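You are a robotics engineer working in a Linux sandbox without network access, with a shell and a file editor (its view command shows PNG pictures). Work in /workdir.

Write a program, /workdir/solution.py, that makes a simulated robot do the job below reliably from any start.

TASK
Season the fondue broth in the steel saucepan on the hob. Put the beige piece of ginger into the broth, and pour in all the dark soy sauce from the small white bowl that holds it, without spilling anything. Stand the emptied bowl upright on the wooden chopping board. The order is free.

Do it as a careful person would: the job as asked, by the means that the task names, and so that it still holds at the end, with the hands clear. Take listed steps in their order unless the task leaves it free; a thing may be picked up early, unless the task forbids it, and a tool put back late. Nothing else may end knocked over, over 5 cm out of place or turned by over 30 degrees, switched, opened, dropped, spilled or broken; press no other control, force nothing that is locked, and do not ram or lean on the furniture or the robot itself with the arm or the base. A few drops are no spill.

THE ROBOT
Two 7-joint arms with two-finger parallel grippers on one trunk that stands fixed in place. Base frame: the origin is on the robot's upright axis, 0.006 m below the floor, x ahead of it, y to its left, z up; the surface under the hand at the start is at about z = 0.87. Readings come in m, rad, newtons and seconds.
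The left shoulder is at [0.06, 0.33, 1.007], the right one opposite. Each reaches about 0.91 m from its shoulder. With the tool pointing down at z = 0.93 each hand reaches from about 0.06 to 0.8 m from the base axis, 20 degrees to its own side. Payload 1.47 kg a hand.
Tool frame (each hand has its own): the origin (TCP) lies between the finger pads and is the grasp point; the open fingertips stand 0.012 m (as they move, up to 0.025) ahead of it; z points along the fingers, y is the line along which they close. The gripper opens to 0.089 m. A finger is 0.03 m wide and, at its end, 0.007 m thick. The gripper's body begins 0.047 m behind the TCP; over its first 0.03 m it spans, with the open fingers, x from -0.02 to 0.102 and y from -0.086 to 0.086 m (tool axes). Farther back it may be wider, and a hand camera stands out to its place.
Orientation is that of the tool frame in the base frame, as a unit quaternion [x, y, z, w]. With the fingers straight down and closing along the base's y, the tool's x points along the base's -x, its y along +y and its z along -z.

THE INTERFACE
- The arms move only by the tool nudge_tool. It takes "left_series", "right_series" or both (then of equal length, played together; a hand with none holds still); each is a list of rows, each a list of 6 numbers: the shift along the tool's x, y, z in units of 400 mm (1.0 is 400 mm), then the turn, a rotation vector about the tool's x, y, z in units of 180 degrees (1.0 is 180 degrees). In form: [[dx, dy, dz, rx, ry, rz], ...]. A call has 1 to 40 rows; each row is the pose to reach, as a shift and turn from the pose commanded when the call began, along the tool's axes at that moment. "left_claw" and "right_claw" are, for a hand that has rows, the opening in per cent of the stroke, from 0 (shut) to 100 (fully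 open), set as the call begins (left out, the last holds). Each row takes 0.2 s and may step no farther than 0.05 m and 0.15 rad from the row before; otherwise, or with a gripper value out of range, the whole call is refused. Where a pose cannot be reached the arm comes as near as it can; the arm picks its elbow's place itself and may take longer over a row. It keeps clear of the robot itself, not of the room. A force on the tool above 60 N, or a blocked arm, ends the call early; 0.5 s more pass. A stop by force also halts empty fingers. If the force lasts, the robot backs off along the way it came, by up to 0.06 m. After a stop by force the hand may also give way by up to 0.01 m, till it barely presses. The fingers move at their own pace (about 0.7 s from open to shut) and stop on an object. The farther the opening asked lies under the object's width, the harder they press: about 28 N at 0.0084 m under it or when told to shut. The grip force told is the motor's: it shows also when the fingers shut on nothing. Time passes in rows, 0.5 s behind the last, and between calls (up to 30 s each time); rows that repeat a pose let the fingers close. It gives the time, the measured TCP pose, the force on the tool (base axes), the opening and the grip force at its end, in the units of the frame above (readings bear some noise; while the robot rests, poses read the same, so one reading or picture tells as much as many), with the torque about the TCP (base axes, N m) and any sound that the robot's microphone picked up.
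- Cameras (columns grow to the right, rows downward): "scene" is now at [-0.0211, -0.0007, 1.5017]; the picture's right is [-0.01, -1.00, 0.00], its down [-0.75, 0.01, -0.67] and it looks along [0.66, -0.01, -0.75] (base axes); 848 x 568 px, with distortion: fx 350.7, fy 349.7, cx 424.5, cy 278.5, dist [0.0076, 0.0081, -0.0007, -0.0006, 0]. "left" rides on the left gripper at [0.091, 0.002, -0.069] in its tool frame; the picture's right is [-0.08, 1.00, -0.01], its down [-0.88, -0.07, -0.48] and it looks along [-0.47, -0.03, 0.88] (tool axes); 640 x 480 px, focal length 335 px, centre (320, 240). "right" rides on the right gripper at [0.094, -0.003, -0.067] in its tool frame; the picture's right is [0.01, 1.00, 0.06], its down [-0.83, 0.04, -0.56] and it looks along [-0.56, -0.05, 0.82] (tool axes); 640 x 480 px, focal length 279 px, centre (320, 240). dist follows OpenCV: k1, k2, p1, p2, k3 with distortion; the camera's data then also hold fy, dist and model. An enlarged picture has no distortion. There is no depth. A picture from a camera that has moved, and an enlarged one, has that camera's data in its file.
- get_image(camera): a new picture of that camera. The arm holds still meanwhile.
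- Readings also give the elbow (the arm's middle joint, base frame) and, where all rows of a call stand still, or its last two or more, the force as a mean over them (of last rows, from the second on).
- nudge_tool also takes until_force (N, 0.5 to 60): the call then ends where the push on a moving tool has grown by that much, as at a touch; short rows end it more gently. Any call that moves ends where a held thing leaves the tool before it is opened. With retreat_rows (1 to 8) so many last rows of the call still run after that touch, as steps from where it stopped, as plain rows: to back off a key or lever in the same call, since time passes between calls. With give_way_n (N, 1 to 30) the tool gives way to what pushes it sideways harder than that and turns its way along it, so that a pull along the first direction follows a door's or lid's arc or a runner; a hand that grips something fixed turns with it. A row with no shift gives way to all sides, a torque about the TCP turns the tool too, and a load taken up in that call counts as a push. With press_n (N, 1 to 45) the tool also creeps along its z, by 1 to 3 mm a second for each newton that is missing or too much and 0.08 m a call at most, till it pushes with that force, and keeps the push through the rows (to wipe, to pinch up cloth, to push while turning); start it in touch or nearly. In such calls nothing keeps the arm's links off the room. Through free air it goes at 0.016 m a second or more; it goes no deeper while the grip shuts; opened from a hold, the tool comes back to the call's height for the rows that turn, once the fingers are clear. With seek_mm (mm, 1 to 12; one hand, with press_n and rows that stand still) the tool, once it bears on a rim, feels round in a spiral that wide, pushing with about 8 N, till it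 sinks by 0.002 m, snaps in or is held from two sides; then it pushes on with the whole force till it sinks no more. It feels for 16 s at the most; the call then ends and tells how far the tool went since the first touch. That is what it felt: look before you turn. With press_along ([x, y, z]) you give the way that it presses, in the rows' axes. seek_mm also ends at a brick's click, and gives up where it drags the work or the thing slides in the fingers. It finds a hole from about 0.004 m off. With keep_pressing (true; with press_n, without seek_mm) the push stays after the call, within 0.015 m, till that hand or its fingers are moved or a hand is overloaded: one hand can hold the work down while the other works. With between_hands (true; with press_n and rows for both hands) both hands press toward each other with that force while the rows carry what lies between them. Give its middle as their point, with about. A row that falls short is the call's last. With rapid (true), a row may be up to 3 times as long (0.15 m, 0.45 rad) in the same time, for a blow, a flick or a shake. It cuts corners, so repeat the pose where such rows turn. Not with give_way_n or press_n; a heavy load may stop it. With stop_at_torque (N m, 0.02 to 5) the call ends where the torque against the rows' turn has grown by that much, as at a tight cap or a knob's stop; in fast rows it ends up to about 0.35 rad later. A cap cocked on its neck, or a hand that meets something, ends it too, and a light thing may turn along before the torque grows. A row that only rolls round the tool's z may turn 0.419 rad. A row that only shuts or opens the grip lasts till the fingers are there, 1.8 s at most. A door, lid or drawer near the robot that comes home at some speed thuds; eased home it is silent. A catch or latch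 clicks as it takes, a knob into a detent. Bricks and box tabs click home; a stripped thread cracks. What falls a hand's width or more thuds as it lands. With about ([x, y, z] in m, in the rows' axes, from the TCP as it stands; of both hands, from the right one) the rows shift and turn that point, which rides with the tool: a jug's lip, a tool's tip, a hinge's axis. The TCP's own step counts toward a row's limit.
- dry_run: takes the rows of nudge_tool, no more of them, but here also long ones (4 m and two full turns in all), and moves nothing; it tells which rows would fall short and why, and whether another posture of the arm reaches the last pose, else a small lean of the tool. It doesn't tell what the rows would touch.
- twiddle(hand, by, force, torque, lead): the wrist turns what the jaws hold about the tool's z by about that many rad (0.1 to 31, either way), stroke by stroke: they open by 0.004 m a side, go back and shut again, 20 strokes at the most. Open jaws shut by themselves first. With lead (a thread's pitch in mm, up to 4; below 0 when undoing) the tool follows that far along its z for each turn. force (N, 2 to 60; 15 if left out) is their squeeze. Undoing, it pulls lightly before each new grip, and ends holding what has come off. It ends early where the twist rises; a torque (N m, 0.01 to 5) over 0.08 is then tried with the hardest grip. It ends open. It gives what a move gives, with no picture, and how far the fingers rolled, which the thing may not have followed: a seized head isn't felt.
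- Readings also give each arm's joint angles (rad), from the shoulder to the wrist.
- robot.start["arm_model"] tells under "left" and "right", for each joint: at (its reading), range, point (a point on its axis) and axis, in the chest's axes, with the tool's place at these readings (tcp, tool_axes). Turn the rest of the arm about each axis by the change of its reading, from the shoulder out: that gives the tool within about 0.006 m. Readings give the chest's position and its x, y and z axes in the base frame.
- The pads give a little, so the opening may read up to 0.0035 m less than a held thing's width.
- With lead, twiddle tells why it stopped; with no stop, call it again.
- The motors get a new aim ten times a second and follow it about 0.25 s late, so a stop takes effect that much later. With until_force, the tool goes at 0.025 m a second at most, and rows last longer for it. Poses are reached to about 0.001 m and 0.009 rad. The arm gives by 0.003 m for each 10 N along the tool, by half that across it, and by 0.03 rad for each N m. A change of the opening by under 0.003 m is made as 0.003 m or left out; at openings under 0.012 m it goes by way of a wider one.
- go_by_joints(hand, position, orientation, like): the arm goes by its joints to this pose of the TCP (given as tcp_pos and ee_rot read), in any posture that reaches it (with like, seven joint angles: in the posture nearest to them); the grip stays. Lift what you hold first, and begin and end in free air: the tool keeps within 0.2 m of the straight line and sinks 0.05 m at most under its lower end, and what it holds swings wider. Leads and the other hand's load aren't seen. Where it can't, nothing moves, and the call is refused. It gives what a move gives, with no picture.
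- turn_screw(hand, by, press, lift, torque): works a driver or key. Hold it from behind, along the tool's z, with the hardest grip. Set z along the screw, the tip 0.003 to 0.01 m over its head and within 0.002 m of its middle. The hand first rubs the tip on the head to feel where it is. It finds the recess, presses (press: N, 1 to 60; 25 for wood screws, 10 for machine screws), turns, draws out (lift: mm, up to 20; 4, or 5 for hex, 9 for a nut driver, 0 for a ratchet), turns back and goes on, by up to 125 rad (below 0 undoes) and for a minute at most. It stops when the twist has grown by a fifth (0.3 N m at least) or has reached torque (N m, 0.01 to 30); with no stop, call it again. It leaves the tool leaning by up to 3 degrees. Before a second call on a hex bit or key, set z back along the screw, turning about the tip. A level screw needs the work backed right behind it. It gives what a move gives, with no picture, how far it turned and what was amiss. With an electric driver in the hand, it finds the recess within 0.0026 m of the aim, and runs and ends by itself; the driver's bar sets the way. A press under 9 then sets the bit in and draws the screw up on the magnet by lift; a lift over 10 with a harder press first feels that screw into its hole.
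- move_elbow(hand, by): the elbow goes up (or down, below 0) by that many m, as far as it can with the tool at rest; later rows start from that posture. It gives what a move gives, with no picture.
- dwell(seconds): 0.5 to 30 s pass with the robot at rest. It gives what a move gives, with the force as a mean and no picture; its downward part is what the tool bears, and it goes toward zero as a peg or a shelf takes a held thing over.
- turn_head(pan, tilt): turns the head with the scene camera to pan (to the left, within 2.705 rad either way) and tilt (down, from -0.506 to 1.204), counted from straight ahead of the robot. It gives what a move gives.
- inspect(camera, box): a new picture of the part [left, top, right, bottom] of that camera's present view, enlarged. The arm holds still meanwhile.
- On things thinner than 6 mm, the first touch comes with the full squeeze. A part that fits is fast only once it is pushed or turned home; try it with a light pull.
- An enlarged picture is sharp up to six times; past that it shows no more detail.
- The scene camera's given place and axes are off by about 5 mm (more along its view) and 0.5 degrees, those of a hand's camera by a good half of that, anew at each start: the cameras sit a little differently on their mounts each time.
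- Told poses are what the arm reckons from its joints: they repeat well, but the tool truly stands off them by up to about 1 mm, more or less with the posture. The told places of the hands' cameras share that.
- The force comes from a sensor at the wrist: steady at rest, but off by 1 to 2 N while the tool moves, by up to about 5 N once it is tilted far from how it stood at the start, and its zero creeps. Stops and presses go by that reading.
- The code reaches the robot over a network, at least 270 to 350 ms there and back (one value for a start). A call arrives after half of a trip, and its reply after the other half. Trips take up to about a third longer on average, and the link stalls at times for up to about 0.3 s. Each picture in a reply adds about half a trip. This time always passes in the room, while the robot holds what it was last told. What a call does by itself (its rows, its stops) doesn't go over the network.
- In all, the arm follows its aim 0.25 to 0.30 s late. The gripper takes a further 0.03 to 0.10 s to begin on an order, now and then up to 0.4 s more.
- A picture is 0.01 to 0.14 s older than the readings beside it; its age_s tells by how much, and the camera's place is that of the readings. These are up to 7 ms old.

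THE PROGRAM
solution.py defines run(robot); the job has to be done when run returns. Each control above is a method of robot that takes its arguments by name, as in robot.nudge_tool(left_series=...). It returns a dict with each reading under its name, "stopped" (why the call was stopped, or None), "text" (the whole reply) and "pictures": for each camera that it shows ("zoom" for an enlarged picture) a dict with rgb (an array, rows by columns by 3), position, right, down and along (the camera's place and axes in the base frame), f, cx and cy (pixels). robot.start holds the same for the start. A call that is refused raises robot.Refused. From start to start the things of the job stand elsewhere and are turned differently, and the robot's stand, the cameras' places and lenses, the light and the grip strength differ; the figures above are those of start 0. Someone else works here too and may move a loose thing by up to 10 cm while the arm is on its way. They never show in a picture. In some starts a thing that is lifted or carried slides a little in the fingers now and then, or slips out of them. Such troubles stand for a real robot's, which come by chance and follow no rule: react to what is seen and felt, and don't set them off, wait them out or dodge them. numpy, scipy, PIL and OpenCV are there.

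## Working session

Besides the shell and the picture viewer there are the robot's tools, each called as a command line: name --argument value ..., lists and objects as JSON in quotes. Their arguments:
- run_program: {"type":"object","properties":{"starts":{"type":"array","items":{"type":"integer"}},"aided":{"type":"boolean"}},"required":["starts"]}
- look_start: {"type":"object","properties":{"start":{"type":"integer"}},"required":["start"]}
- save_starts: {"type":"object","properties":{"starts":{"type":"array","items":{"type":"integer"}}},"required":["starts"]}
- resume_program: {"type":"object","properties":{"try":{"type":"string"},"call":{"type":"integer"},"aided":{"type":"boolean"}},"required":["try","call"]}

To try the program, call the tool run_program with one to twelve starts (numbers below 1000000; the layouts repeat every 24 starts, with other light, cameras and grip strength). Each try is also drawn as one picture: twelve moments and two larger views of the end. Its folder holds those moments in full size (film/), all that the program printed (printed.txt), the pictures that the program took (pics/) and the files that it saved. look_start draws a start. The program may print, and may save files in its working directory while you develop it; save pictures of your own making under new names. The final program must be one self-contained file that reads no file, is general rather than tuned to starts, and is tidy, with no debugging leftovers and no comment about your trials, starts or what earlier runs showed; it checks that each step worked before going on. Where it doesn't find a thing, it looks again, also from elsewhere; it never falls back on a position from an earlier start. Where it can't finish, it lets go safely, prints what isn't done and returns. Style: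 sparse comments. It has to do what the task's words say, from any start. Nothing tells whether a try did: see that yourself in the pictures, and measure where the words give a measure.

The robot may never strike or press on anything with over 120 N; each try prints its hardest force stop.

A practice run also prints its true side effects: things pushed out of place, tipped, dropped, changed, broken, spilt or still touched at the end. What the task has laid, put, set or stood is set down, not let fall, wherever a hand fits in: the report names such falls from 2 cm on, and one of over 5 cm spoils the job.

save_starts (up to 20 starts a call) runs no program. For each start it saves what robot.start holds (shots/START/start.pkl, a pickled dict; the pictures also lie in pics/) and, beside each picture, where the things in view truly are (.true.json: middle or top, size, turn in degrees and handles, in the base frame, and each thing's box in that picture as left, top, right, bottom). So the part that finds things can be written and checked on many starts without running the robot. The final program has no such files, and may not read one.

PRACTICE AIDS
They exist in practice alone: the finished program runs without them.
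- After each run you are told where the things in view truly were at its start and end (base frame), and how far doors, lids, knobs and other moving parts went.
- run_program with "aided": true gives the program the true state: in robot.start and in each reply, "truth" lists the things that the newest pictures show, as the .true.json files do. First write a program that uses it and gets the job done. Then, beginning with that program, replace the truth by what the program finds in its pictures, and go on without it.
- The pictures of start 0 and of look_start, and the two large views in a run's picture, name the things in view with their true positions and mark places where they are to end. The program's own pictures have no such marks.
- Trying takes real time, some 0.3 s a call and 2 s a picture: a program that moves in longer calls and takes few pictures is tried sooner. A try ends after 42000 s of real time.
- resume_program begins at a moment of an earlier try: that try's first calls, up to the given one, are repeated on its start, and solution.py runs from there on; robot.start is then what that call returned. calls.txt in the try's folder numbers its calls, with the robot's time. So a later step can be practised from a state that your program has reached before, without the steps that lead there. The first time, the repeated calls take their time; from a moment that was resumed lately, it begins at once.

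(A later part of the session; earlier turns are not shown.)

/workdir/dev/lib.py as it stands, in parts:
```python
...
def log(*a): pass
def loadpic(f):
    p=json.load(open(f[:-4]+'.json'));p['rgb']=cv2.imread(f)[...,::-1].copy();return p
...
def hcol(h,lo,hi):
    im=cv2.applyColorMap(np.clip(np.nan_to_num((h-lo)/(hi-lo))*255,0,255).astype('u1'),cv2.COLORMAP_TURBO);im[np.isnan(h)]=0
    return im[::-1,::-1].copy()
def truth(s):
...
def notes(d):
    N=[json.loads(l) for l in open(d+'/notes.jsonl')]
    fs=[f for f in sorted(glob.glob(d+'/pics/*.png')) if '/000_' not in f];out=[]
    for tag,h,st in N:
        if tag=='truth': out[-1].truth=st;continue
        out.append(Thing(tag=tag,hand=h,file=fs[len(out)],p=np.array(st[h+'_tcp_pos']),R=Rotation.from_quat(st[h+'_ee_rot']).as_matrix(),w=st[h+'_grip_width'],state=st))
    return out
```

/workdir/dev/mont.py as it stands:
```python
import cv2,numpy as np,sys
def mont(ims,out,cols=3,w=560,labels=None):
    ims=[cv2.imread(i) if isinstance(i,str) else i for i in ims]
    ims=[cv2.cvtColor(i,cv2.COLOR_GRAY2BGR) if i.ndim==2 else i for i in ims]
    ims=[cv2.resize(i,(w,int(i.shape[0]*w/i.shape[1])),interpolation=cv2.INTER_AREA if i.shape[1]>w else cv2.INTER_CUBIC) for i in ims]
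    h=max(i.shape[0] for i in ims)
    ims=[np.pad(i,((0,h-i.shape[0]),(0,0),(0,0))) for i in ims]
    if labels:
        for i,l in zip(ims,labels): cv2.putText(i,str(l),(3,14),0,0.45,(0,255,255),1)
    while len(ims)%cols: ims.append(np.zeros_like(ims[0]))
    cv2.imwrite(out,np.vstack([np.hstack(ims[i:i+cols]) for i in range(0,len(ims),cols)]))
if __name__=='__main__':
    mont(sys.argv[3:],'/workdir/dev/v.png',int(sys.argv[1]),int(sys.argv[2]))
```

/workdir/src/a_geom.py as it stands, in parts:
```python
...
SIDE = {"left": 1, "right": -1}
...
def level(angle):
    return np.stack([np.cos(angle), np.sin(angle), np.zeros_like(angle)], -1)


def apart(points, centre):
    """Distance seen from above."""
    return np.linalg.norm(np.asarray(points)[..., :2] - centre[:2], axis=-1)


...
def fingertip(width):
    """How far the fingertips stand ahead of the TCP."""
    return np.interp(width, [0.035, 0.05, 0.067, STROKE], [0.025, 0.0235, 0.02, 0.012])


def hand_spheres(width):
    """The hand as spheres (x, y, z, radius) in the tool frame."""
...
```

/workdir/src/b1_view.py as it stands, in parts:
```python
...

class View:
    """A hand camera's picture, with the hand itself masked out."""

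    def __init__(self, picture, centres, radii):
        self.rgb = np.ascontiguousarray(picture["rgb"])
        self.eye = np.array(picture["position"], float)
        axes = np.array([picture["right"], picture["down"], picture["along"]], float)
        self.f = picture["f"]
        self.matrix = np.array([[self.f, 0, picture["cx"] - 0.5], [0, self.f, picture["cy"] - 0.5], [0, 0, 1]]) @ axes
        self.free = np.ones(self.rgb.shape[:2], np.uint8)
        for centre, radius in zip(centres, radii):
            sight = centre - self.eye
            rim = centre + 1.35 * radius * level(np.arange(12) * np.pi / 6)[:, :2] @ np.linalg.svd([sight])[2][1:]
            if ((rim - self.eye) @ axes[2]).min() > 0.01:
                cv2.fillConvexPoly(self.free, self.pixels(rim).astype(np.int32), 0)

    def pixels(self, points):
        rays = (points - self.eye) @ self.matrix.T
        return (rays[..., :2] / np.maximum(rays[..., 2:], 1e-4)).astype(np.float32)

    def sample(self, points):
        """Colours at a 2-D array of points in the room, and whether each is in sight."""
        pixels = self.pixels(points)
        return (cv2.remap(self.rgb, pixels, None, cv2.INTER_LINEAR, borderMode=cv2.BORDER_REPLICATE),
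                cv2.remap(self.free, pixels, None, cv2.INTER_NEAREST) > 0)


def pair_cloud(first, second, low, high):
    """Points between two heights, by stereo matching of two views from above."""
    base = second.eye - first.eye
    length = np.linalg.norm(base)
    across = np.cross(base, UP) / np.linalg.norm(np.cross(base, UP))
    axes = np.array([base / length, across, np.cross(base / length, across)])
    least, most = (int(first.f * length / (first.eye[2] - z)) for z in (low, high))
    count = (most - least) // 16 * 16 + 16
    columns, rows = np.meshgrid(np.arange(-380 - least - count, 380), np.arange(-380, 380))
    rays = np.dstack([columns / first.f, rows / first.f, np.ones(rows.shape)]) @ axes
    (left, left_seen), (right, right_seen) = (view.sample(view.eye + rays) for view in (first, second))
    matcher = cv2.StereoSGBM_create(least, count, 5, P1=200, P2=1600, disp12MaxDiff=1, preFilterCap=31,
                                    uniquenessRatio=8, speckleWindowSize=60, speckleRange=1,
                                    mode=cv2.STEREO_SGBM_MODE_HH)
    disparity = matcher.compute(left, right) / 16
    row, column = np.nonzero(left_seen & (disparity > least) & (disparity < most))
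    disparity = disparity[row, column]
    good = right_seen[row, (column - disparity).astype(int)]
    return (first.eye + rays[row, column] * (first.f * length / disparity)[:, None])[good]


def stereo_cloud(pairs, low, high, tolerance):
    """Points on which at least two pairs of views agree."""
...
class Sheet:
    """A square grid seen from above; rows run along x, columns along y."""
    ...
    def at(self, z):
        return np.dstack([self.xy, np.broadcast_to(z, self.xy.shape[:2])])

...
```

```bash
cd /workdir; grep ^R $(ls -d runs/* | tail -1)/log.txt
```

```text
R still 80.8 0.0644 27.9 1 [ -0.1   1.1 -16.5]
R still 90.3 0.0644 27.9 1 [ -0.1   1.1 -16.5]
R still 99.8 0.0644 27.5 1 [ -0.1   1.1 -16.5]
R still 109.3 0.0644 27.5 0 [ -0.1   1.1 -16.5]
R still 118.8 0.0644 27.8 0 [ -0.1   1.1 -16.5]
R moved 123.3 0.0644 27.8 0 [ -0.6   1.  -16.4]
R moved 127.8 0.0624 24.0 13 [ -3.1   4.  -18.4]
R moved 132.3 0.0624 24.3 13 [ -3.6   3.  -19.1]
R moved 136.7 0.0624 24.5 13 [ -3.1   2.9 -18.8]
```

```bash
cd /workdir; python3 - <<'E'
s=open('src/b1_view.py').read()
a=s.index("class View:");b=s.index("def pair_cloud")
s=s[:a]+'''class View:
    """A hand camera's picture, with the hand and its load masked out."""

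    def __init__(self, picture, tcp, tool, spheres, mount_error):
        self.rgb = np.ascontiguousarray(picture["rgb"])
        self.tcp, self.tool, self.f = tcp, tool, picture["f"]
        self.eye = picture["position"] + tool @ mount_error
        axes = np.array([picture["right"], picture["down"], picture["along"]], float)
        lens = np.array([[self.f, 0, picture["cx"] - 0.5], [0, self.f, picture["cy"] - 0.5], [0, 0, 1]])
        self.matrix = lens @ axes
        self.free = np.ones(self.rgb.shape[:2], np.uint8)
        for centre, radius in zip(tcp + spheres[:, :3] @ tool.T, spheres[:, 3]):
            across = np.linalg.svd([centre - self.eye])[2][1:]
            outline = centre + (1.25 * radius + 0.003) * circle(12)[:, :2] @ across
            if ((outline - self.eye) @ axes[2]).min() > 0.01:
                cv2.fillConvexPoly(self.free, self.pixels(outline).astype(np.int32), 0)

    def pixels(self, points):
        rays = (points - self.eye) @ self.matrix.T
        return (rays[..., :2] / np.maximum(rays[..., 2:], 1e-4)).astype(np.float32)

    def sample(self, points):
        """Colours at a 2-D array of points in the room, and whether each is in sight."""
        pixels = self.pixels(points)
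        return (cv2.remap(self.rgb, pixels, None, cv2.INTER_LINEAR, borderMode=cv2.BORDER_REPLICATE),
                cv2.remap(self.free, pixels, None, cv2.INTER_NEAREST) > 0)

    def contrast(self, measure, inner, outer, cap):
        """By how much a colour measure is higher at the inner points than at the outer ones."""
        (first, seen), (second, seen_too) = self.sample(inner), self.sample(outer)
        return np.tanh((measure(first) - measure(second)) / cap), seen & seen_too


def logs(rgb):
    return np.log(np.asarray(rgb, np.float32) + 8)


def whiteness(rgb):
    return logs(rgb.min(-1))


def warmth(rgb):
    return logs(rgb[..., 0]) - logs(rgb[..., 2])


def maximise(score, guess, reach, step):
    """Coarse-to-fine grid search; score rates many parameter sets at once."""
    best, reach, step = (np.array(values, float) for values in (guess, reach, step))
    for _ in range(4):
        counts = np.round(reach / step).astype(int)
        trials = best + step * np.array(list(product(*(range(-n, n + 1) for n in counts))))
        scores = np.concatenate([score(part) for part in np.array_split(trials, len(trials) // 4000 + 1)])
        best, reach, step = trials[scores.argmax()], np.minimum(reach, step), step / 2
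    return best, scores.max()


def mount_error(views, width):
    """How far the camera sits off its told place, from the outline of the open finger pads."""
    tip, run = fingertip(width), np.linspace(0, 1, 10)[:, None]
    inside, outside = width / 2, width / 2 + 0.007
    edges = [((-0.016, inside, tip - 0.002), (-0.016, inside, tip - 0.03), (-1, -1, 0)),
             ((-0.014, inside, tip), (0.014, inside, tip), (0, -1, 1)),
             ((0.016, inside + 0.001, tip), (0.016, outside - 0.001, tip), (1, 0, 1)),
             ((0.016, outside, tip - 0.001), (0.016, outside, tip - 0.011), (1, 1, 0))]
    points = np.vstack([a + run * np.subtract(b, a) for a, b, _ in edges])
    outward = 0.0004 * np.repeat([edge[2] for edge in edges], len(run), axis=0)
    points, outward = (np.vstack([half, half * [1, -1, 1]]) for half in (points, outward))

    def score(errors):
        sides = [points + sign * outward - errors[:, None] for sign in (1, -1)]
        return sum(view.contrast(whiteness, *(view.tcp + side @ view.tool.T for side in sides), 1.0)[0].mean(1)
                   for view in views)

    return maximise(score, np.zeros(3), [0.012] * 3, [0.0012] * 3)[0]


'''+s[b:]
open('src/b1_view.py','w').write(s)
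s=open('src/a_geom.py').read()
s=s.replace('''def apart(points''','''def circle(count):
    return level(np.arange(count) * 2 * np.pi / count)


def apart(points''')
open('src/a_geom.py','w').write(s)
E
cat >> dev/lib.py <<'E'
def view(n,err=np.zeros(3),extra=None):
    sp=hand_spheres(n.w)
    return View(loadpic(n.file),n.p,n.R,sp if extra is None else np.vstack([sp,extra]),err)
def snum(d): return int(re.search(r'start(\d+)',d).group(1))
E
cat > dev/t5.py <<'E'
from lib import *
os.makedirs('cache',exist_ok=True);ims=[]
for d in sorted(glob.glob('../runs/006*')):
    N=notes(d);T=truth(snum(d));zb=T['board'][2];E={};o=''
    for h in SIDE:
        t=time.time();E[h]=mount_error([view(n) for n in N if n.tag=='survey' and n.hand==h],0.0889);o+=f' {h[0]} {np.round(1000*E[h],1)}'
    for tag in ('bowl','ginger'):
        M=[n for n in N if n.tag==tag];V=[view(n,E[n.hand]) for n in M]
        e2=mount_error([view(n) for n in M],0.0889)
        c=stereo_cloud([(V[i],V[i-1]) for i in range(3)],zb-0.04,zb+0.09,0.0015)
        z=c[(abs(c[:,2]-zb)<0.008)&(apart(c,T[tag])<0.1),2]
        o+=f' | {M[0].hand[0]} dz {1000*(np.median(z)-zb):.1f} {np.round(1000*(e2-E[M[0].hand]),1)}'
    V=[view(n,E[n.hand]) for n in N if n.tag=='survey']
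    c=stereo_cloud([(V[i],V[i+1]) for i in (0,1,2,3,5,6,7,8)],0.75,1.17,0.005)
    pickle.dump((E,c.astype('f4')),open('cache/'+os.path.basename(d),'wb'))
    print(snum(d),o)
E
cd dev; time python3 t5.py
```

```text
1  l [-8.7  3.9  7.4] r [ 7.  -1.2 -1.3] | r dz 4.1 [-0.4  0.   0.3] | l dz -7.0 [  9.9  -7.4 -11.8]
10  l [-0.2 -0.9  3.6] r [ 2.4  1.6 -3.4] | r dz -2.6 [ 3.7  2.6 -4.3] | l dz -1.1 [-0.3  0.   0.1]
12  l [5.5 4.6 9.6] r [ 5.2 -2.1 -1.6] | r dz 5.7 [-0.4 -0.1 -0. ] | r dz 6.7 [-5.1  3.   4.8]
13  l [-0.9  5.1  2.8] r [2.6 2.8 1.6] | r dz -1.6 [-0.6 -0.1  0.1] | l dz -0.8 [-0.8 -0.1  0.6]
17  l [-0.6  0.4 -0.8] r [1.2 2.6 2.7] | r dz -1.0 [ 4.4  3.1 -4.6] | l dz -0.6 [-0.3  0.1  0. ]
18  l [-2.2  3.   2.8] r [ 2.4 -4.   1.8] | l dz -2.7 [ 3.6 -2.7 -5.4] | r dz 3.1 [-4.4  2.6  4.5]
19  l [0.9 0.6 2.1] r [2.1 2.8 2.6] | r dz -0.5 [-0.6 -0.3  0.2] | l dz -2.1 [-0.1 -0.3  0.1]
22  l [2.  2.2 0.3] r [ 8.1 -3.4 -7.5] | r dz 5.7 [-5.2  3.3  6.3] | r dz 4.8 [-5.1  3.   5.1]
24  l [ 4.8 -2.1 -7.5] r [3.9 2.2 6.8] | l dz 3.2 [-0.6  0.6  1.2] | r dz -1.2 [-0.3  0.   0.3]
3  l [ 1.4  1.  12.9] r [ 4.  -3.2 -2.8] | l dz -1.4 [  6.9  -1.2 -22.2] | r dz 3.4 [-0.1  0.   0. ]
5  l [0.9 0.9 3. ] r [ 5.4 -3.4 -6. ] | r dz 3.9 [-0.1 -0.3  0. ] | r dz 3.8 [-5.1  2.3  4.9]
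6  l [-5.8  2.4  6. ] r [ 4.6 -1.2 -3.9] | l dz -4.2 [ 9.1 -4.8 -9.4] | r dz 0.4 [-0.4  0.3  0.9]
real	1m50.912s
user	1m45.280s
sys	0m7.521s
```

```bash
cd /workdir/dev; cat > t6.py <<'E'
from lib import *
ims=[]
for s,h in ((19,'right'),(22,'right'),(1,'left')):
    d=f'../runs/006_start{s}';E,c=pickle.load(open('cache/'+os.path.basename(d),'rb'))
    V=[view(n,E[h]) for n in notes(d) if n.tag=='survey' and n.hand==h]
    m=np.mean([v.rgb for v in V],0);m=(255*(m/255)**0.6).astype('u1')[...,::-1];v=V[0]
    for sg in (-1,1):
        P=np.array([[x,sg*y,z] for x in(-0.016,0.016) for y in (0.04445,0.05145) for z in (0.012,-0.028)])
        u=v.pixels(v.tcp+P@v.tool.T);o=(u.mean(0)-[60,70]).astype(int)
        im=cv2.resize(np.pad(m,((0,60),(0,0),(0,0)))[o[1]:o[1]+130,o[0]:o[0]+120],None,fx=4,fy=4,interpolation=2)
        for q in u: cv2.circle(im,tuple(((q-o+0.5)*4).astype(int)),2,(0,0,255),-1)
        ims.append(im)
mont(ims[0::2]+ims[1::2],'v.png',3,440)
E
python3 t6.py
```

```text
(no output)
```

View /workdir/dev/v.png

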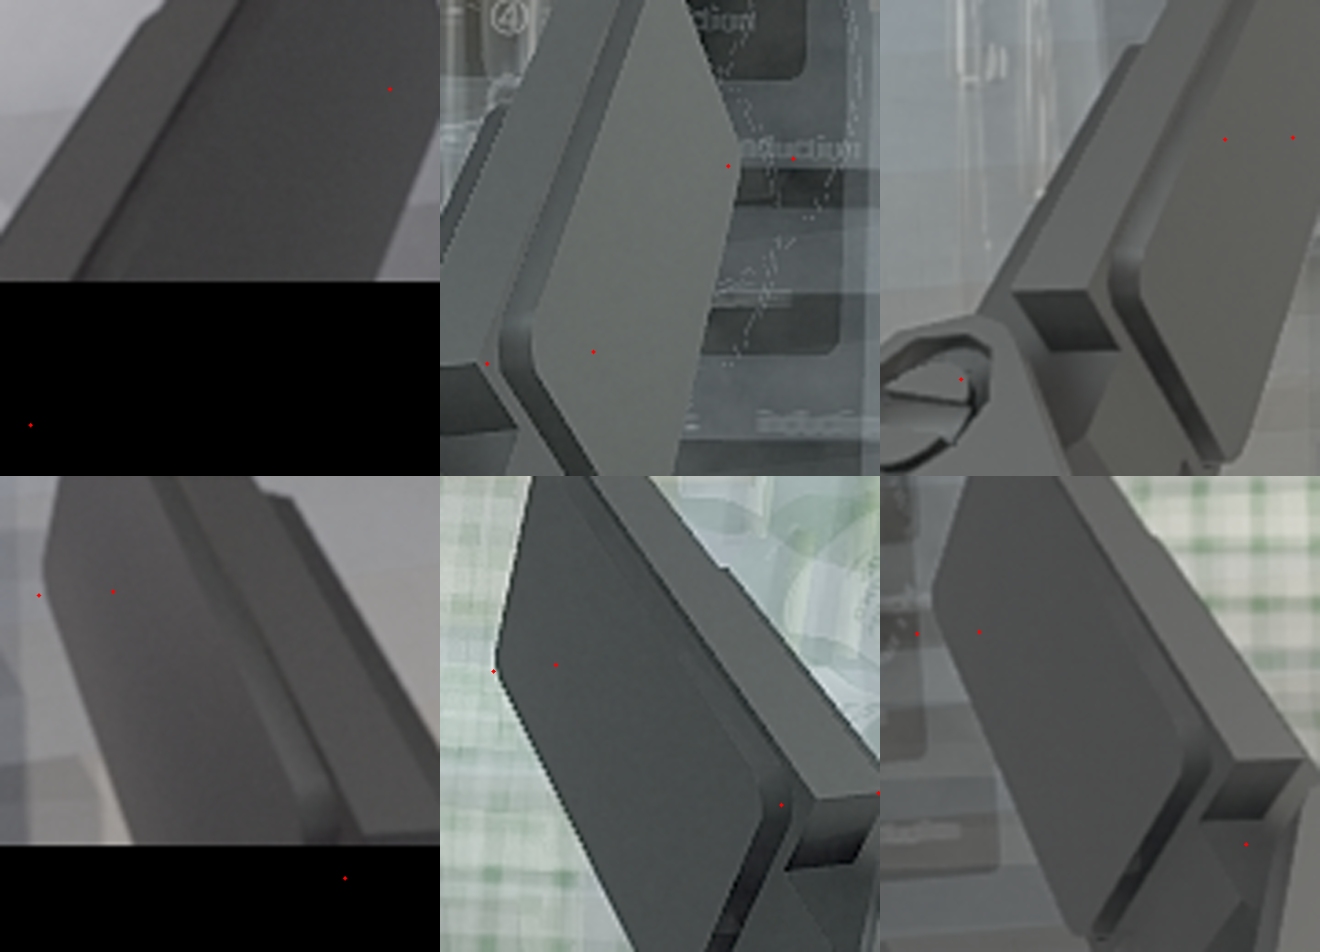

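```bash
cd /workdir; python3 - <<'E'
s=open('src/b1_view.py').read()
a=s.index("        return sum(view.contrast(whiteness");b=s.index("    return maximise(score, np.zeros(3)")
s=s[:a]+'''        steps = [view.contrast(whiteness, *(view.tcp + side @ view.tool.T for side in sides), 0.5)[0] for view in views]
        return np.abs(steps).mean((0, 2))

'''+s[b:]
open('src/b1_view.py','w').write(s)
E
cd dev; time python3 t5.py
```

```text
1  l [-4.4  0.2  1.6] r [2.6 1.2 2.7] | r dz -1.4 [-0.1 -0.1 -0.1] | l dz -2.0 [-0.4  0.3  0.4]
10  l [-0.4 -0.6  4. ] r [ 2.2  1.6 -3.4] | r dz -2.7 [-0.3  0.6  0.1] | l dz -1.6 [-0.1 -0.3 -0.1]
12  l [ 3.4  1.3 -5.1] r [0.4 0.7 3.2] | r dz -0.6 [-0.2 -0.1 -0.1] | r dz 0.1 [-0.2  0.2 -0.1]
13  l [-0.9  5.1  2.7] r [2.4 2.8 1.8] | r dz -1.8 [-0.6  0.   0. ] | l dz -0.7 [-0.4  0.1  0.1]
17  l [-0.7  0.4 -0.9] r [0.6 2.8 3.1] | r dz -1.7 [-0.   0.   0.1] | l dz -0.6 [-0.2  0.1  0.2]
18  l [-2.   2.8  1.6] r [-1.6 -1.3  6. ] | l dz -1.7 [-0.4 -0.3 -0.1] | r dz -2.3 [-0.4 -0.2  0.3]
19  l [0.6 0.4 2.4] r [2.2 2.8 2.4] | r dz -0.3 [-0.6 -0.1  0.1] | l dz -2.5 [ 0.3 -0.2 -0.3]
22  l [2.  2.2 0. ] r [ 3.2 -0.8 -2. ] | r dz -1.3 [-0.3  0.6  0.3] | r dz -2.2 [-0.3  0.3 -0.3]
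24  l [ 1.2  0.6 -3.1] r [3.3 2.4 7.2] | l dz -2.2 [-0.1 -0.4  0.4] | r dz -1.8 [ 0.3 -0.3 -0.1]
3  l [ 3.9  1.8 -5.7] r [-0.9 -0.3  2.2] | l dz 0.2 [ 0.  -0.1  0.3] | r dz -2.9 [-0.1  0.2 -0.1]
5  l [1.  0.8 2. ] r [ 0.9 -1.  -1.5] | r dz -1.8 [-0.4 -0.3  0.3] | r dz -2.1 [-0.8 -0.1  0.6]
6  l [-0.9 -0.6  0.3] r [ 4.  -1.5 -3.3] | l dz -2.0 [ 0.3 -0.1  0.2] | r dz -0.4 [0.1 0.6 0.1]
real	1m54.306s
user	1m48.398s
sys	0m8.078s
```

```bash
cd /workdir; cat >> src/b1_view.py <<'E'

    def radii(self, reach):
        """Distances from the middle of a filter kernel."""
        steps = self.cell * np.arange(-int(reach / self.cell), int(reach / self.cell) + 1)
        return np.hypot(*np.meshgrid(steps, steps))

    def ring_mean(self, values, inner, outer):
        ring = (self.radii(outer) >= inner) & (self.radii(outer) <= outer)
        return cv2.filter2D(values.astype(np.float32), -1, ring / ring.sum())

    def colours(self, views, z):
        """Median colour over the views at these heights, and where there is one."""
        colours, seen = (np.array(part) for part in zip(*(view.sample(self.at(z)) for view in views)))
        ordered = np.sort(np.where(seen[..., None], colours, 255), axis=0)
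        middle = np.maximum(seen.sum(0) - 1, 0)[None, ..., None] // 2
        return np.take_along_axis(ordered, middle, 0)[0], seen.any(0)


class Relief(Sheet):
    """Heights and colours of what some views show."""

    def __init__(self, views, cloud, centre, reach, cell):
        super().__init__(centre, reach, cell)
        heights = self.heights(cloud)
        distance, nearest = ndimage.distance_transform_edt(np.isnan(heights), cell, return_indices=True)
        self.views, self.z, self.known = views, heights[tuple(nearest)], distance < 0.006
        self.rgb = self.colours(views, self.z)[0]
        tops = self.at(self.heights(cloud, 0.85))
        self.tops = tops[np.isfinite(heights)]
E
cat > src/b2_find.py <<'E'


# ---------------------------------------------------------------- finding things

def usual_height(heights, band=0.004):
    """The most common height."""
    heights = np.sort(heights)
    ends = np.searchsorted(heights, heights + band)
    first = np.argmax(ends - np.arange(len(heights)))
    return np.median(heights[first:ends[first]])


def blobs(mask):
    labels, count = ndimage.label(mask)
    sizes = np.bincount(labels.ravel())[1:]
    return (labels == i + 1 for i in np.argsort(-sizes))


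def fit_ring(views, guess, reach, step, rate):
    """The level circle (x, y, z, radius) that rates best in all the views."""
    spokes = circle(48)

    def score(rings):
        total, count = 0, 0
        for view in views:
            values, seen = rate(view, rings[:, None, :3] + rings[:, None, 3:] * spokes, spokes)
            total, count = total + (values * seen).sum(1), count + seen.sum(1)
        return total / np.maximum(count, 0.3 * len(spokes) * len(views))

    return maximise(score, guess, reach, [step] * 4)


def find_board(relief):
    """The largest flat, wood-coloured thing on the counter."""
    counter = usual_height(relief.z[relief.known & (relief.xy[..., 0] > 0.35)])
    warm = warmth(relief.rgb)
    warm -= np.median(warm[relief.known & (np.abs(relief.z - counter) < 0.004)])
    wood = (warm > 0.25) & (relief.rgb[..., 0] > 0.95 * relief.rgb[..., 1]) & (np.abs(relief.z - counter - 0.022) < 0.016)
    for blob in blobs(ndimage.binary_opening(ndimage.binary_closing(wood & relief.known), iterations=2)):
        middle, size, angle = cv2.minAreaRect(relief.xy[blob].astype(np.float32))
        if min(size) > 0.15:
            return Thing(centre=np.r_[middle, usual_height(relief.z[blob])], half=np.array(size) / 2,
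                         axes=level(np.radians([angle, angle + 90]))[:, :2], counter=counter)
    return None


def board_margin(board, points):
    """How far inside the board's edges the points are."""
    return (board.half - np.abs((points[..., :2] - board.centre[:2]) @ board.axes.T)).min(-1)


def rate_pan_rim(view, points, spokes):
    """The rim is a narrow band of bright steel."""
    outer, seen = view.contrast(whiteness, points, points + 0.005 * spokes, 0.7)
    inner, seen_too = view.contrast(whiteness, points, points - 0.005 * spokes, 0.7)
    return (outer + inner) / 2, seen & seen_too


def find_pan(relief, counter):
    """A raised ring with brown broth in it."""
    raised = relief.known & (np.abs(relief.z - counter - 0.1) < 0.04)
    warm = warmth(relief.colours(relief.views, counter + 0.06)[0])
    score = (relief.ring_mean(raised, 0.08, 0.098) - relief.ring_mean(raised, 0.11, 0.125)
             + np.clip(relief.ring_mean(warm - np.median(warm), 0, 0.06), 0, 0.6))
    if score.max() < 1.0:
        return None
    middle = relief.xy.reshape(-1, 2)[score.argmax()]
    top = np.median(relief.z[raised & (np.abs(apart(relief.xy, middle) - 0.092) < 0.008)])
    rim, quality = fit_ring(relief.views, [*middle, top, 0.09], [0.009] * 4, 0.003, rate_pan_rim)

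    def rate_broth(view, points, spokes):
        values, seen = view.contrast(warmth, points - 0.002 * spokes, points + 0.002 * spokes, 0.5)
        crossing = points + (view.eye - points) * (rim[2] - points[..., 2:]) / (view.eye[2] - points[..., 2:])
        return values, seen & (apart(crossing, rim) < rim[3] - 0.008)

    broth = fit_ring(relief.views, rim - [0, 0, 0.045, 0.005], [0, 0, 0.03, 0.002], 0.002, rate_broth)[0]
    return Thing(centre=rim[:3], radius=rim[3], broth=broth[2], quality=quality, br=broth[3])


def rate_bowl_rim(view, points, spokes):
    """The rim is whiter than what lies around it."""
    pixel = 1.5 * np.linalg.norm(points[0, 0] - view.eye) / view.f
    return view.contrast(whiteness, points - pixel * spokes, points + pixel * spokes, 0.6)


def find_bowl(sheet, views, board):
    """A small white ring with dark sauce in it."""
    best = (0, None)
    for top in np.array([0.015, 0.035]) + board.centre[2]:
        colours, seen = sheet.colours(views, top)
        white = whiteness(colours)
        around = np.array([ndimage.shift(white, np.round(0.028 * spoke[:2] / sheet.cell), order=0) for spoke in circle(16)])
        inside = sheet.ring_mean(white, 0, 0.013)
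        score = (np.sort(around, axis=0)[2] - inside) * (sheet.ring_mean(seen, 0, 0.034) > 0.99)
        if score.max() > best[0]:
            best = (score.max(), sheet.at(top).reshape(-1, 3)[score.argmax()], score[apart(sheet.xy, sheet.at(top).reshape(-1, 3)[score.argmax()]) > 0.04].max())
    rim, quality = fit_ring(views, [*best[1], 0.033], [0.008, 0.008, 0.016, 0.004], 0.002, rate_bowl_rim)
    return Thing(centre=rim[:3], radius=rim[3], quality=quality, s=(best[0], best[2]))
E
cat > dev/t7.py <<'E'
from lib import *
ims=[];mm=lambda v:np.round(1000*np.asarray(v),1)
for d in sorted(glob.glob('../runs/006*')):
    N=notes(d);T=truth(snum(d));E,c=pickle.load(open('cache/'+os.path.basename(d),'rb'))
    V=[view(n,E[n.hand]) for n in N if n.tag=='survey'];t=time.time()
    R=Relief(V,c,[0.6,0],0.7,0.005);B=find_board(R);P=find_pan(R,B.counter)
    b=find_bowl(Sheet(B.centre,0.35,0.002),V,B)
    W=[view(n,E[n.hand]) for n in N if n.tag=='bowl']
    b2=find_bowl(Sheet(b.centre,0.15,0.002),W,B)
    print(snum(d),'B',mm(B.centre-T['board']),mm(np.sort(2*B.half)[::-1]-T['chopping board']['size']),'P',mm(np.r_[P.centre,P.radius]-T['pan']),mm([T['pan'][2]-P.broth,P.radius-P.br]),f'{P.quality:.2f}','b',np.array(b.s),mm(np.linalg.norm(b.centre-T['bowl'][:3])),mm(np.r_[b2.centre,b2.radius]-T['bowl']),np.array([*b2.s,b2.quality]))
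    im=R.rgb[...,::-1].copy();im[abs(board_margin(B,R.xy))<0.003]=(0,0,255);im[abs(apart(R.xy,P.centre)-P.radius)<0.003]=(0,255,0)
    ims.append(np.vstack([im[::-1,::-1][50:220],hcol(R.heights(c,0.85),B.counter-0.03,B.counter+0.22)[50:220]]))
mont(ims,'v.png',6,280)
E
cd dev; time python3 t7.py
```

```text
1 B [-0.5 -1.4 -0.7] [30.5 17.9] P [  2.2  -1.1 -10.7  -2.8] [22.9  2.5] 0.71 b [1.693 1.387] 5.9 [ 0.8  0.6 -1.2  0.5] [2.041 1.328 0.868]
10 B [-0.   1.  -3.4] [25. 20.] P [ -0.6   0.5 -10.   -3.4] [44.   4.8] 0.75 b [1.811 1.176] 4.3 [0.5 1.  0.1 0. ] [1.846 1.186 0.848]
12 B [ 2.4  1.6 -0.8] [28.1 21.7] P [  2.2  -0.4 -10.8  -3.4] [38.8  6.3] 0.66 b [1.695 0.932] 3.7 [ 2.2 -0.4 -4.3  1. ] [2.107 1.369 0.917]
13 B [ 1.6  3.8 -0.4] [33.7 21.4] P [  1.7   0.9 -13.2  -2.9] [47.2  5.5] 0.76 b [1.913 1.208] 8.5 [ 0.8  1.5 -2.4  0.5] [1.895 1.071 0.844]
17 B [ 1.6 -1.3 -0.9] [26.8 22.1] P [  0.5   0.1 -10.   -3.4] [43.   5.8] 0.80 b [2.166 1.215] 3.1 [ 0.9  0.2 -4.4  0.8] [2.021 1.166 0.895]
18 B [-0.9  1.7 -3.4] [27.4 21.3] P [ 0.7  1.6 -9.9 -2.3] [21.4  3.3] 0.67 b [1.603 1.085] 6.3 [ 1.4 -0.3 -3.9  1. ] [2.108 1.291 0.912]
19 B [ 0.4 -0.1 -0.7] [27.1 20.2] P [  1.6   0.1 -14.2  -2.3] [52.9  1.8] 0.56 b [1.808 1.26 ] 5.9 [ 1.4 -0.1 -0.7  0.5] [2.172 1.424 0.904]
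22 B [ 3.4  2.3 -0.7] [23.9 23.4] P [ 3.7 -1.5 -6.7 -3. ] [47.2  0. ] 0.57 b [1.465 1.194] 10.3 [-61.1  56.8 -18.5   2.5] [1.82 1.8  0.11]
24 B [-0.2  3.7 -2. ] [29.5 23.2] P [-1.2  1.1 -9.4 -4.1] [37.1  7.3] 0.69 b [1.912 1.076] 4.1 [ 0.3  0.2 -3.5  0.3] [1.877 1.497 0.917]
3 B [-1.9  1.1 -0.3] [27.5 21. ] P [  0.7  -1.5 -11.8  -2.4] [23.3  3.5] 0.74 b [1.592 1.193] 5.4 [ 0.9 -0.7 -2.3  0.5] [1.937 1.197 0.898]
5 B [ 1.4  3.5 -0.3] [35.  22.3] P [  1.9   0.2 -12.5  -2.8] [41.5  6. ] 0.60 b [1.951 1.133] 6.3 [ 2.4 -1.2 -1.8  0.5] [2.301 1.067 0.911]
6 B [ 1.8 -3.8  0.1] [25.3 19.4] P [ 0.2 -4.2 -6.2 -4.4] [33.4  6.5] 0.75 b [1.9   1.207] 2.5 [ 0.3 -1.1 -5.6  0.8] [2.172 1.739 0.899]
real	0m27.677s
user	0m27.284s
sys	0m1.226s
```

View /workdir/dev/v.png

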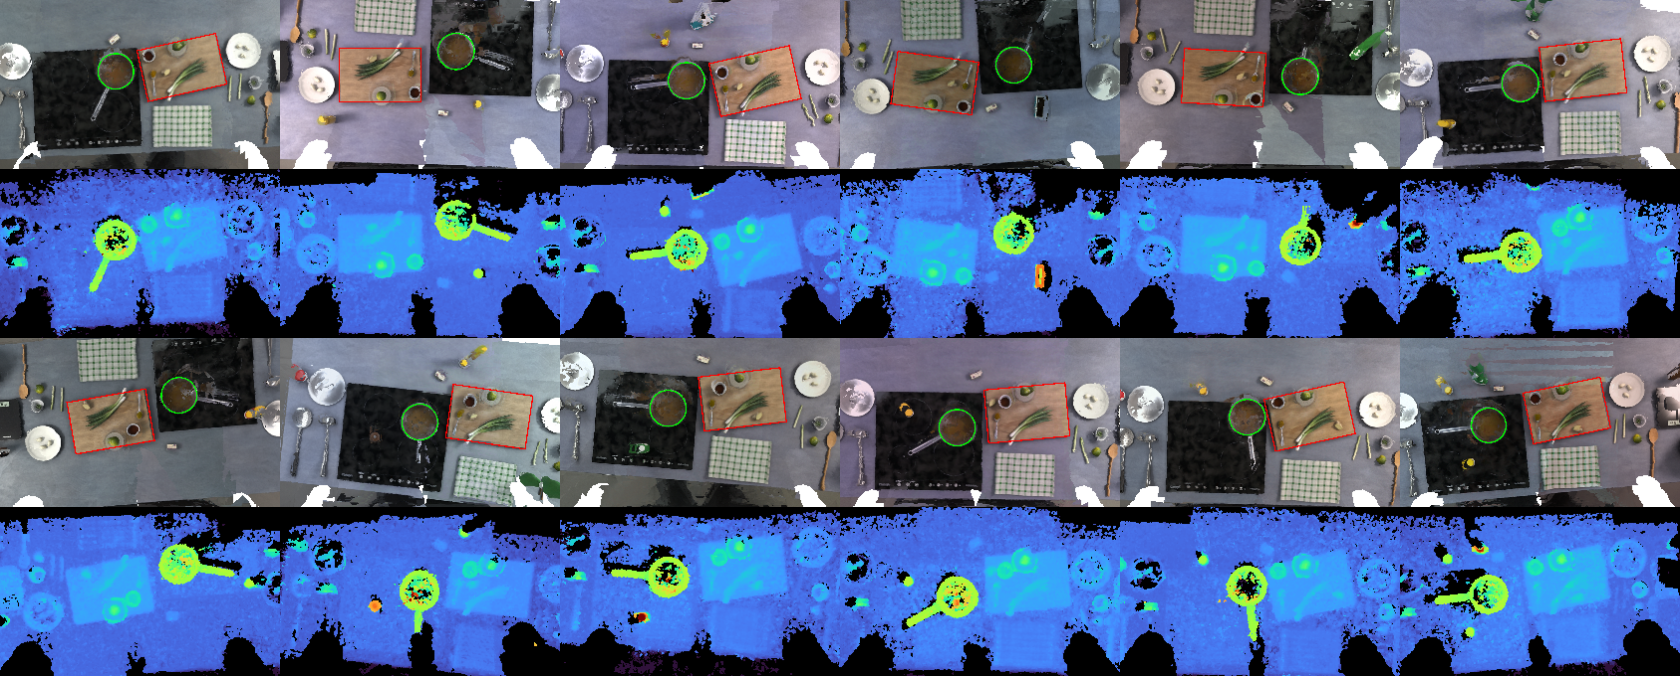

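```bash
cd /workdir/dev; cat > t8.py <<'E'
from lib import *
ims=[]
for d in sorted(glob.glob('../runs/006*')):
    N=notes(d);T=truth(snum(d));E,c=pickle.load(open('cache/'+os.path.basename(d),'rb'));zb=T['board'][2]
    V=[view(n,E[n.hand]) for n in N if n.tag=='ginger']
    c=stereo_cloud([(V[i],V[i-1]) for i in range(3)],zb-0.04,zb+0.09,0.0015)
    R=Relief(V,c,T['ginger'],0.1,0.0015)
    L=logs(R.rgb);ch=np.dstack([L[...,0]-L[...,1],L[...,1]-L[...,2],L[...,1]])
    w=np.median(ch[R.known&(abs(R.z-zb)<0.004)],0)
    m=(apart(R.xy,T['ginger'])<0.022)&(R.z>zb+0.008)
    print(snum(d),'wood',w,'ginger',*np.percentile(ch[m]-w,[5,50,95],axis=0).T.round(2),round(np.percentile(R.z[m],98)-zb,4))
    ims.append(np.hstack([R.rgb[::-1,::-1,::-1],hcol(np.where(R.known,R.z,np.nan),zb-0.01,zb+0.04)]))
ims+=[cv2.imread(n.file)[80:400] for n in notes('../runs/006_start22') if n.tag=='bowl']
mont(ims,'v.png',4,400)
E
python3 t8.py
```

```text
1 wood [0.184 0.278 4.836] ginger [-0.09 -0.08 -0.01] [-0.09  0.06  0.15] [-0.25  0.39  0.53] 0.0205
10 wood [0.226 0.202 4.844] ginger [-0.14 -0.1  -0.01] [-0.05  0.01  0.17] [-0.29  0.24  0.38] 0.0198
12 wood [0.275 0.247 4.883] ginger [-0.12 -0.09  0.02] [-0.07  0.09  0.22] [-0.38  0.24  0.45] 0.0232
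13 wood [0.206 0.298 4.466] ginger [-0.13 -0.1   0.01] [-0.11  0.05  0.14] [-0.22  0.36  0.51] 0.0187
17 wood [0.271 0.313 4.543] ginger [-0.12 -0.09  0.01] [-0.14  0.03  0.12] [-0.26  0.4   0.58] 0.0198
18 wood [0.211 0.232 4.836] ginger [-0.11 -0.08  0.01] [-0.06  0.08  0.17] [-0.26  0.37  0.52] 0.0193
19 wood [0.163 0.247 4.898] ginger [-0.08 -0.06  0.01] [-0.1   0.05  0.15] [-0.54  0.2   0.34] 0.019
22 wood [0.095 0.196 4.762] ginger [-0.12 -0.09  0.  ] [-0.04  0.07  0.15] [-0.24  0.39  0.58] 0.0196
24 wood [0.182 0.271 4.796] ginger [-0.11 -0.09  0.01] [-0.06  0.08  0.16] [-0.31  0.21  0.34] 0.0198
3 wood [0.192 0.213 4.754] ginger [-0.13 -0.11 -0.03] [-0.05  0.05  0.19] [-0.3   0.23  0.49] 0.0186
5 wood [0.222 0.327 4.984] ginger [-0.12 -0.1  -0.  ] [-0.09  0.06  0.16] [-0.58  0.16  0.34] 0.0175
6 wood [0.329 0.241 4.7  ] ginger [-0.13 -0.1  -0.01] [-0.06  0.11  0.24] [-0.25  0.29  0.38] 0.0175
```

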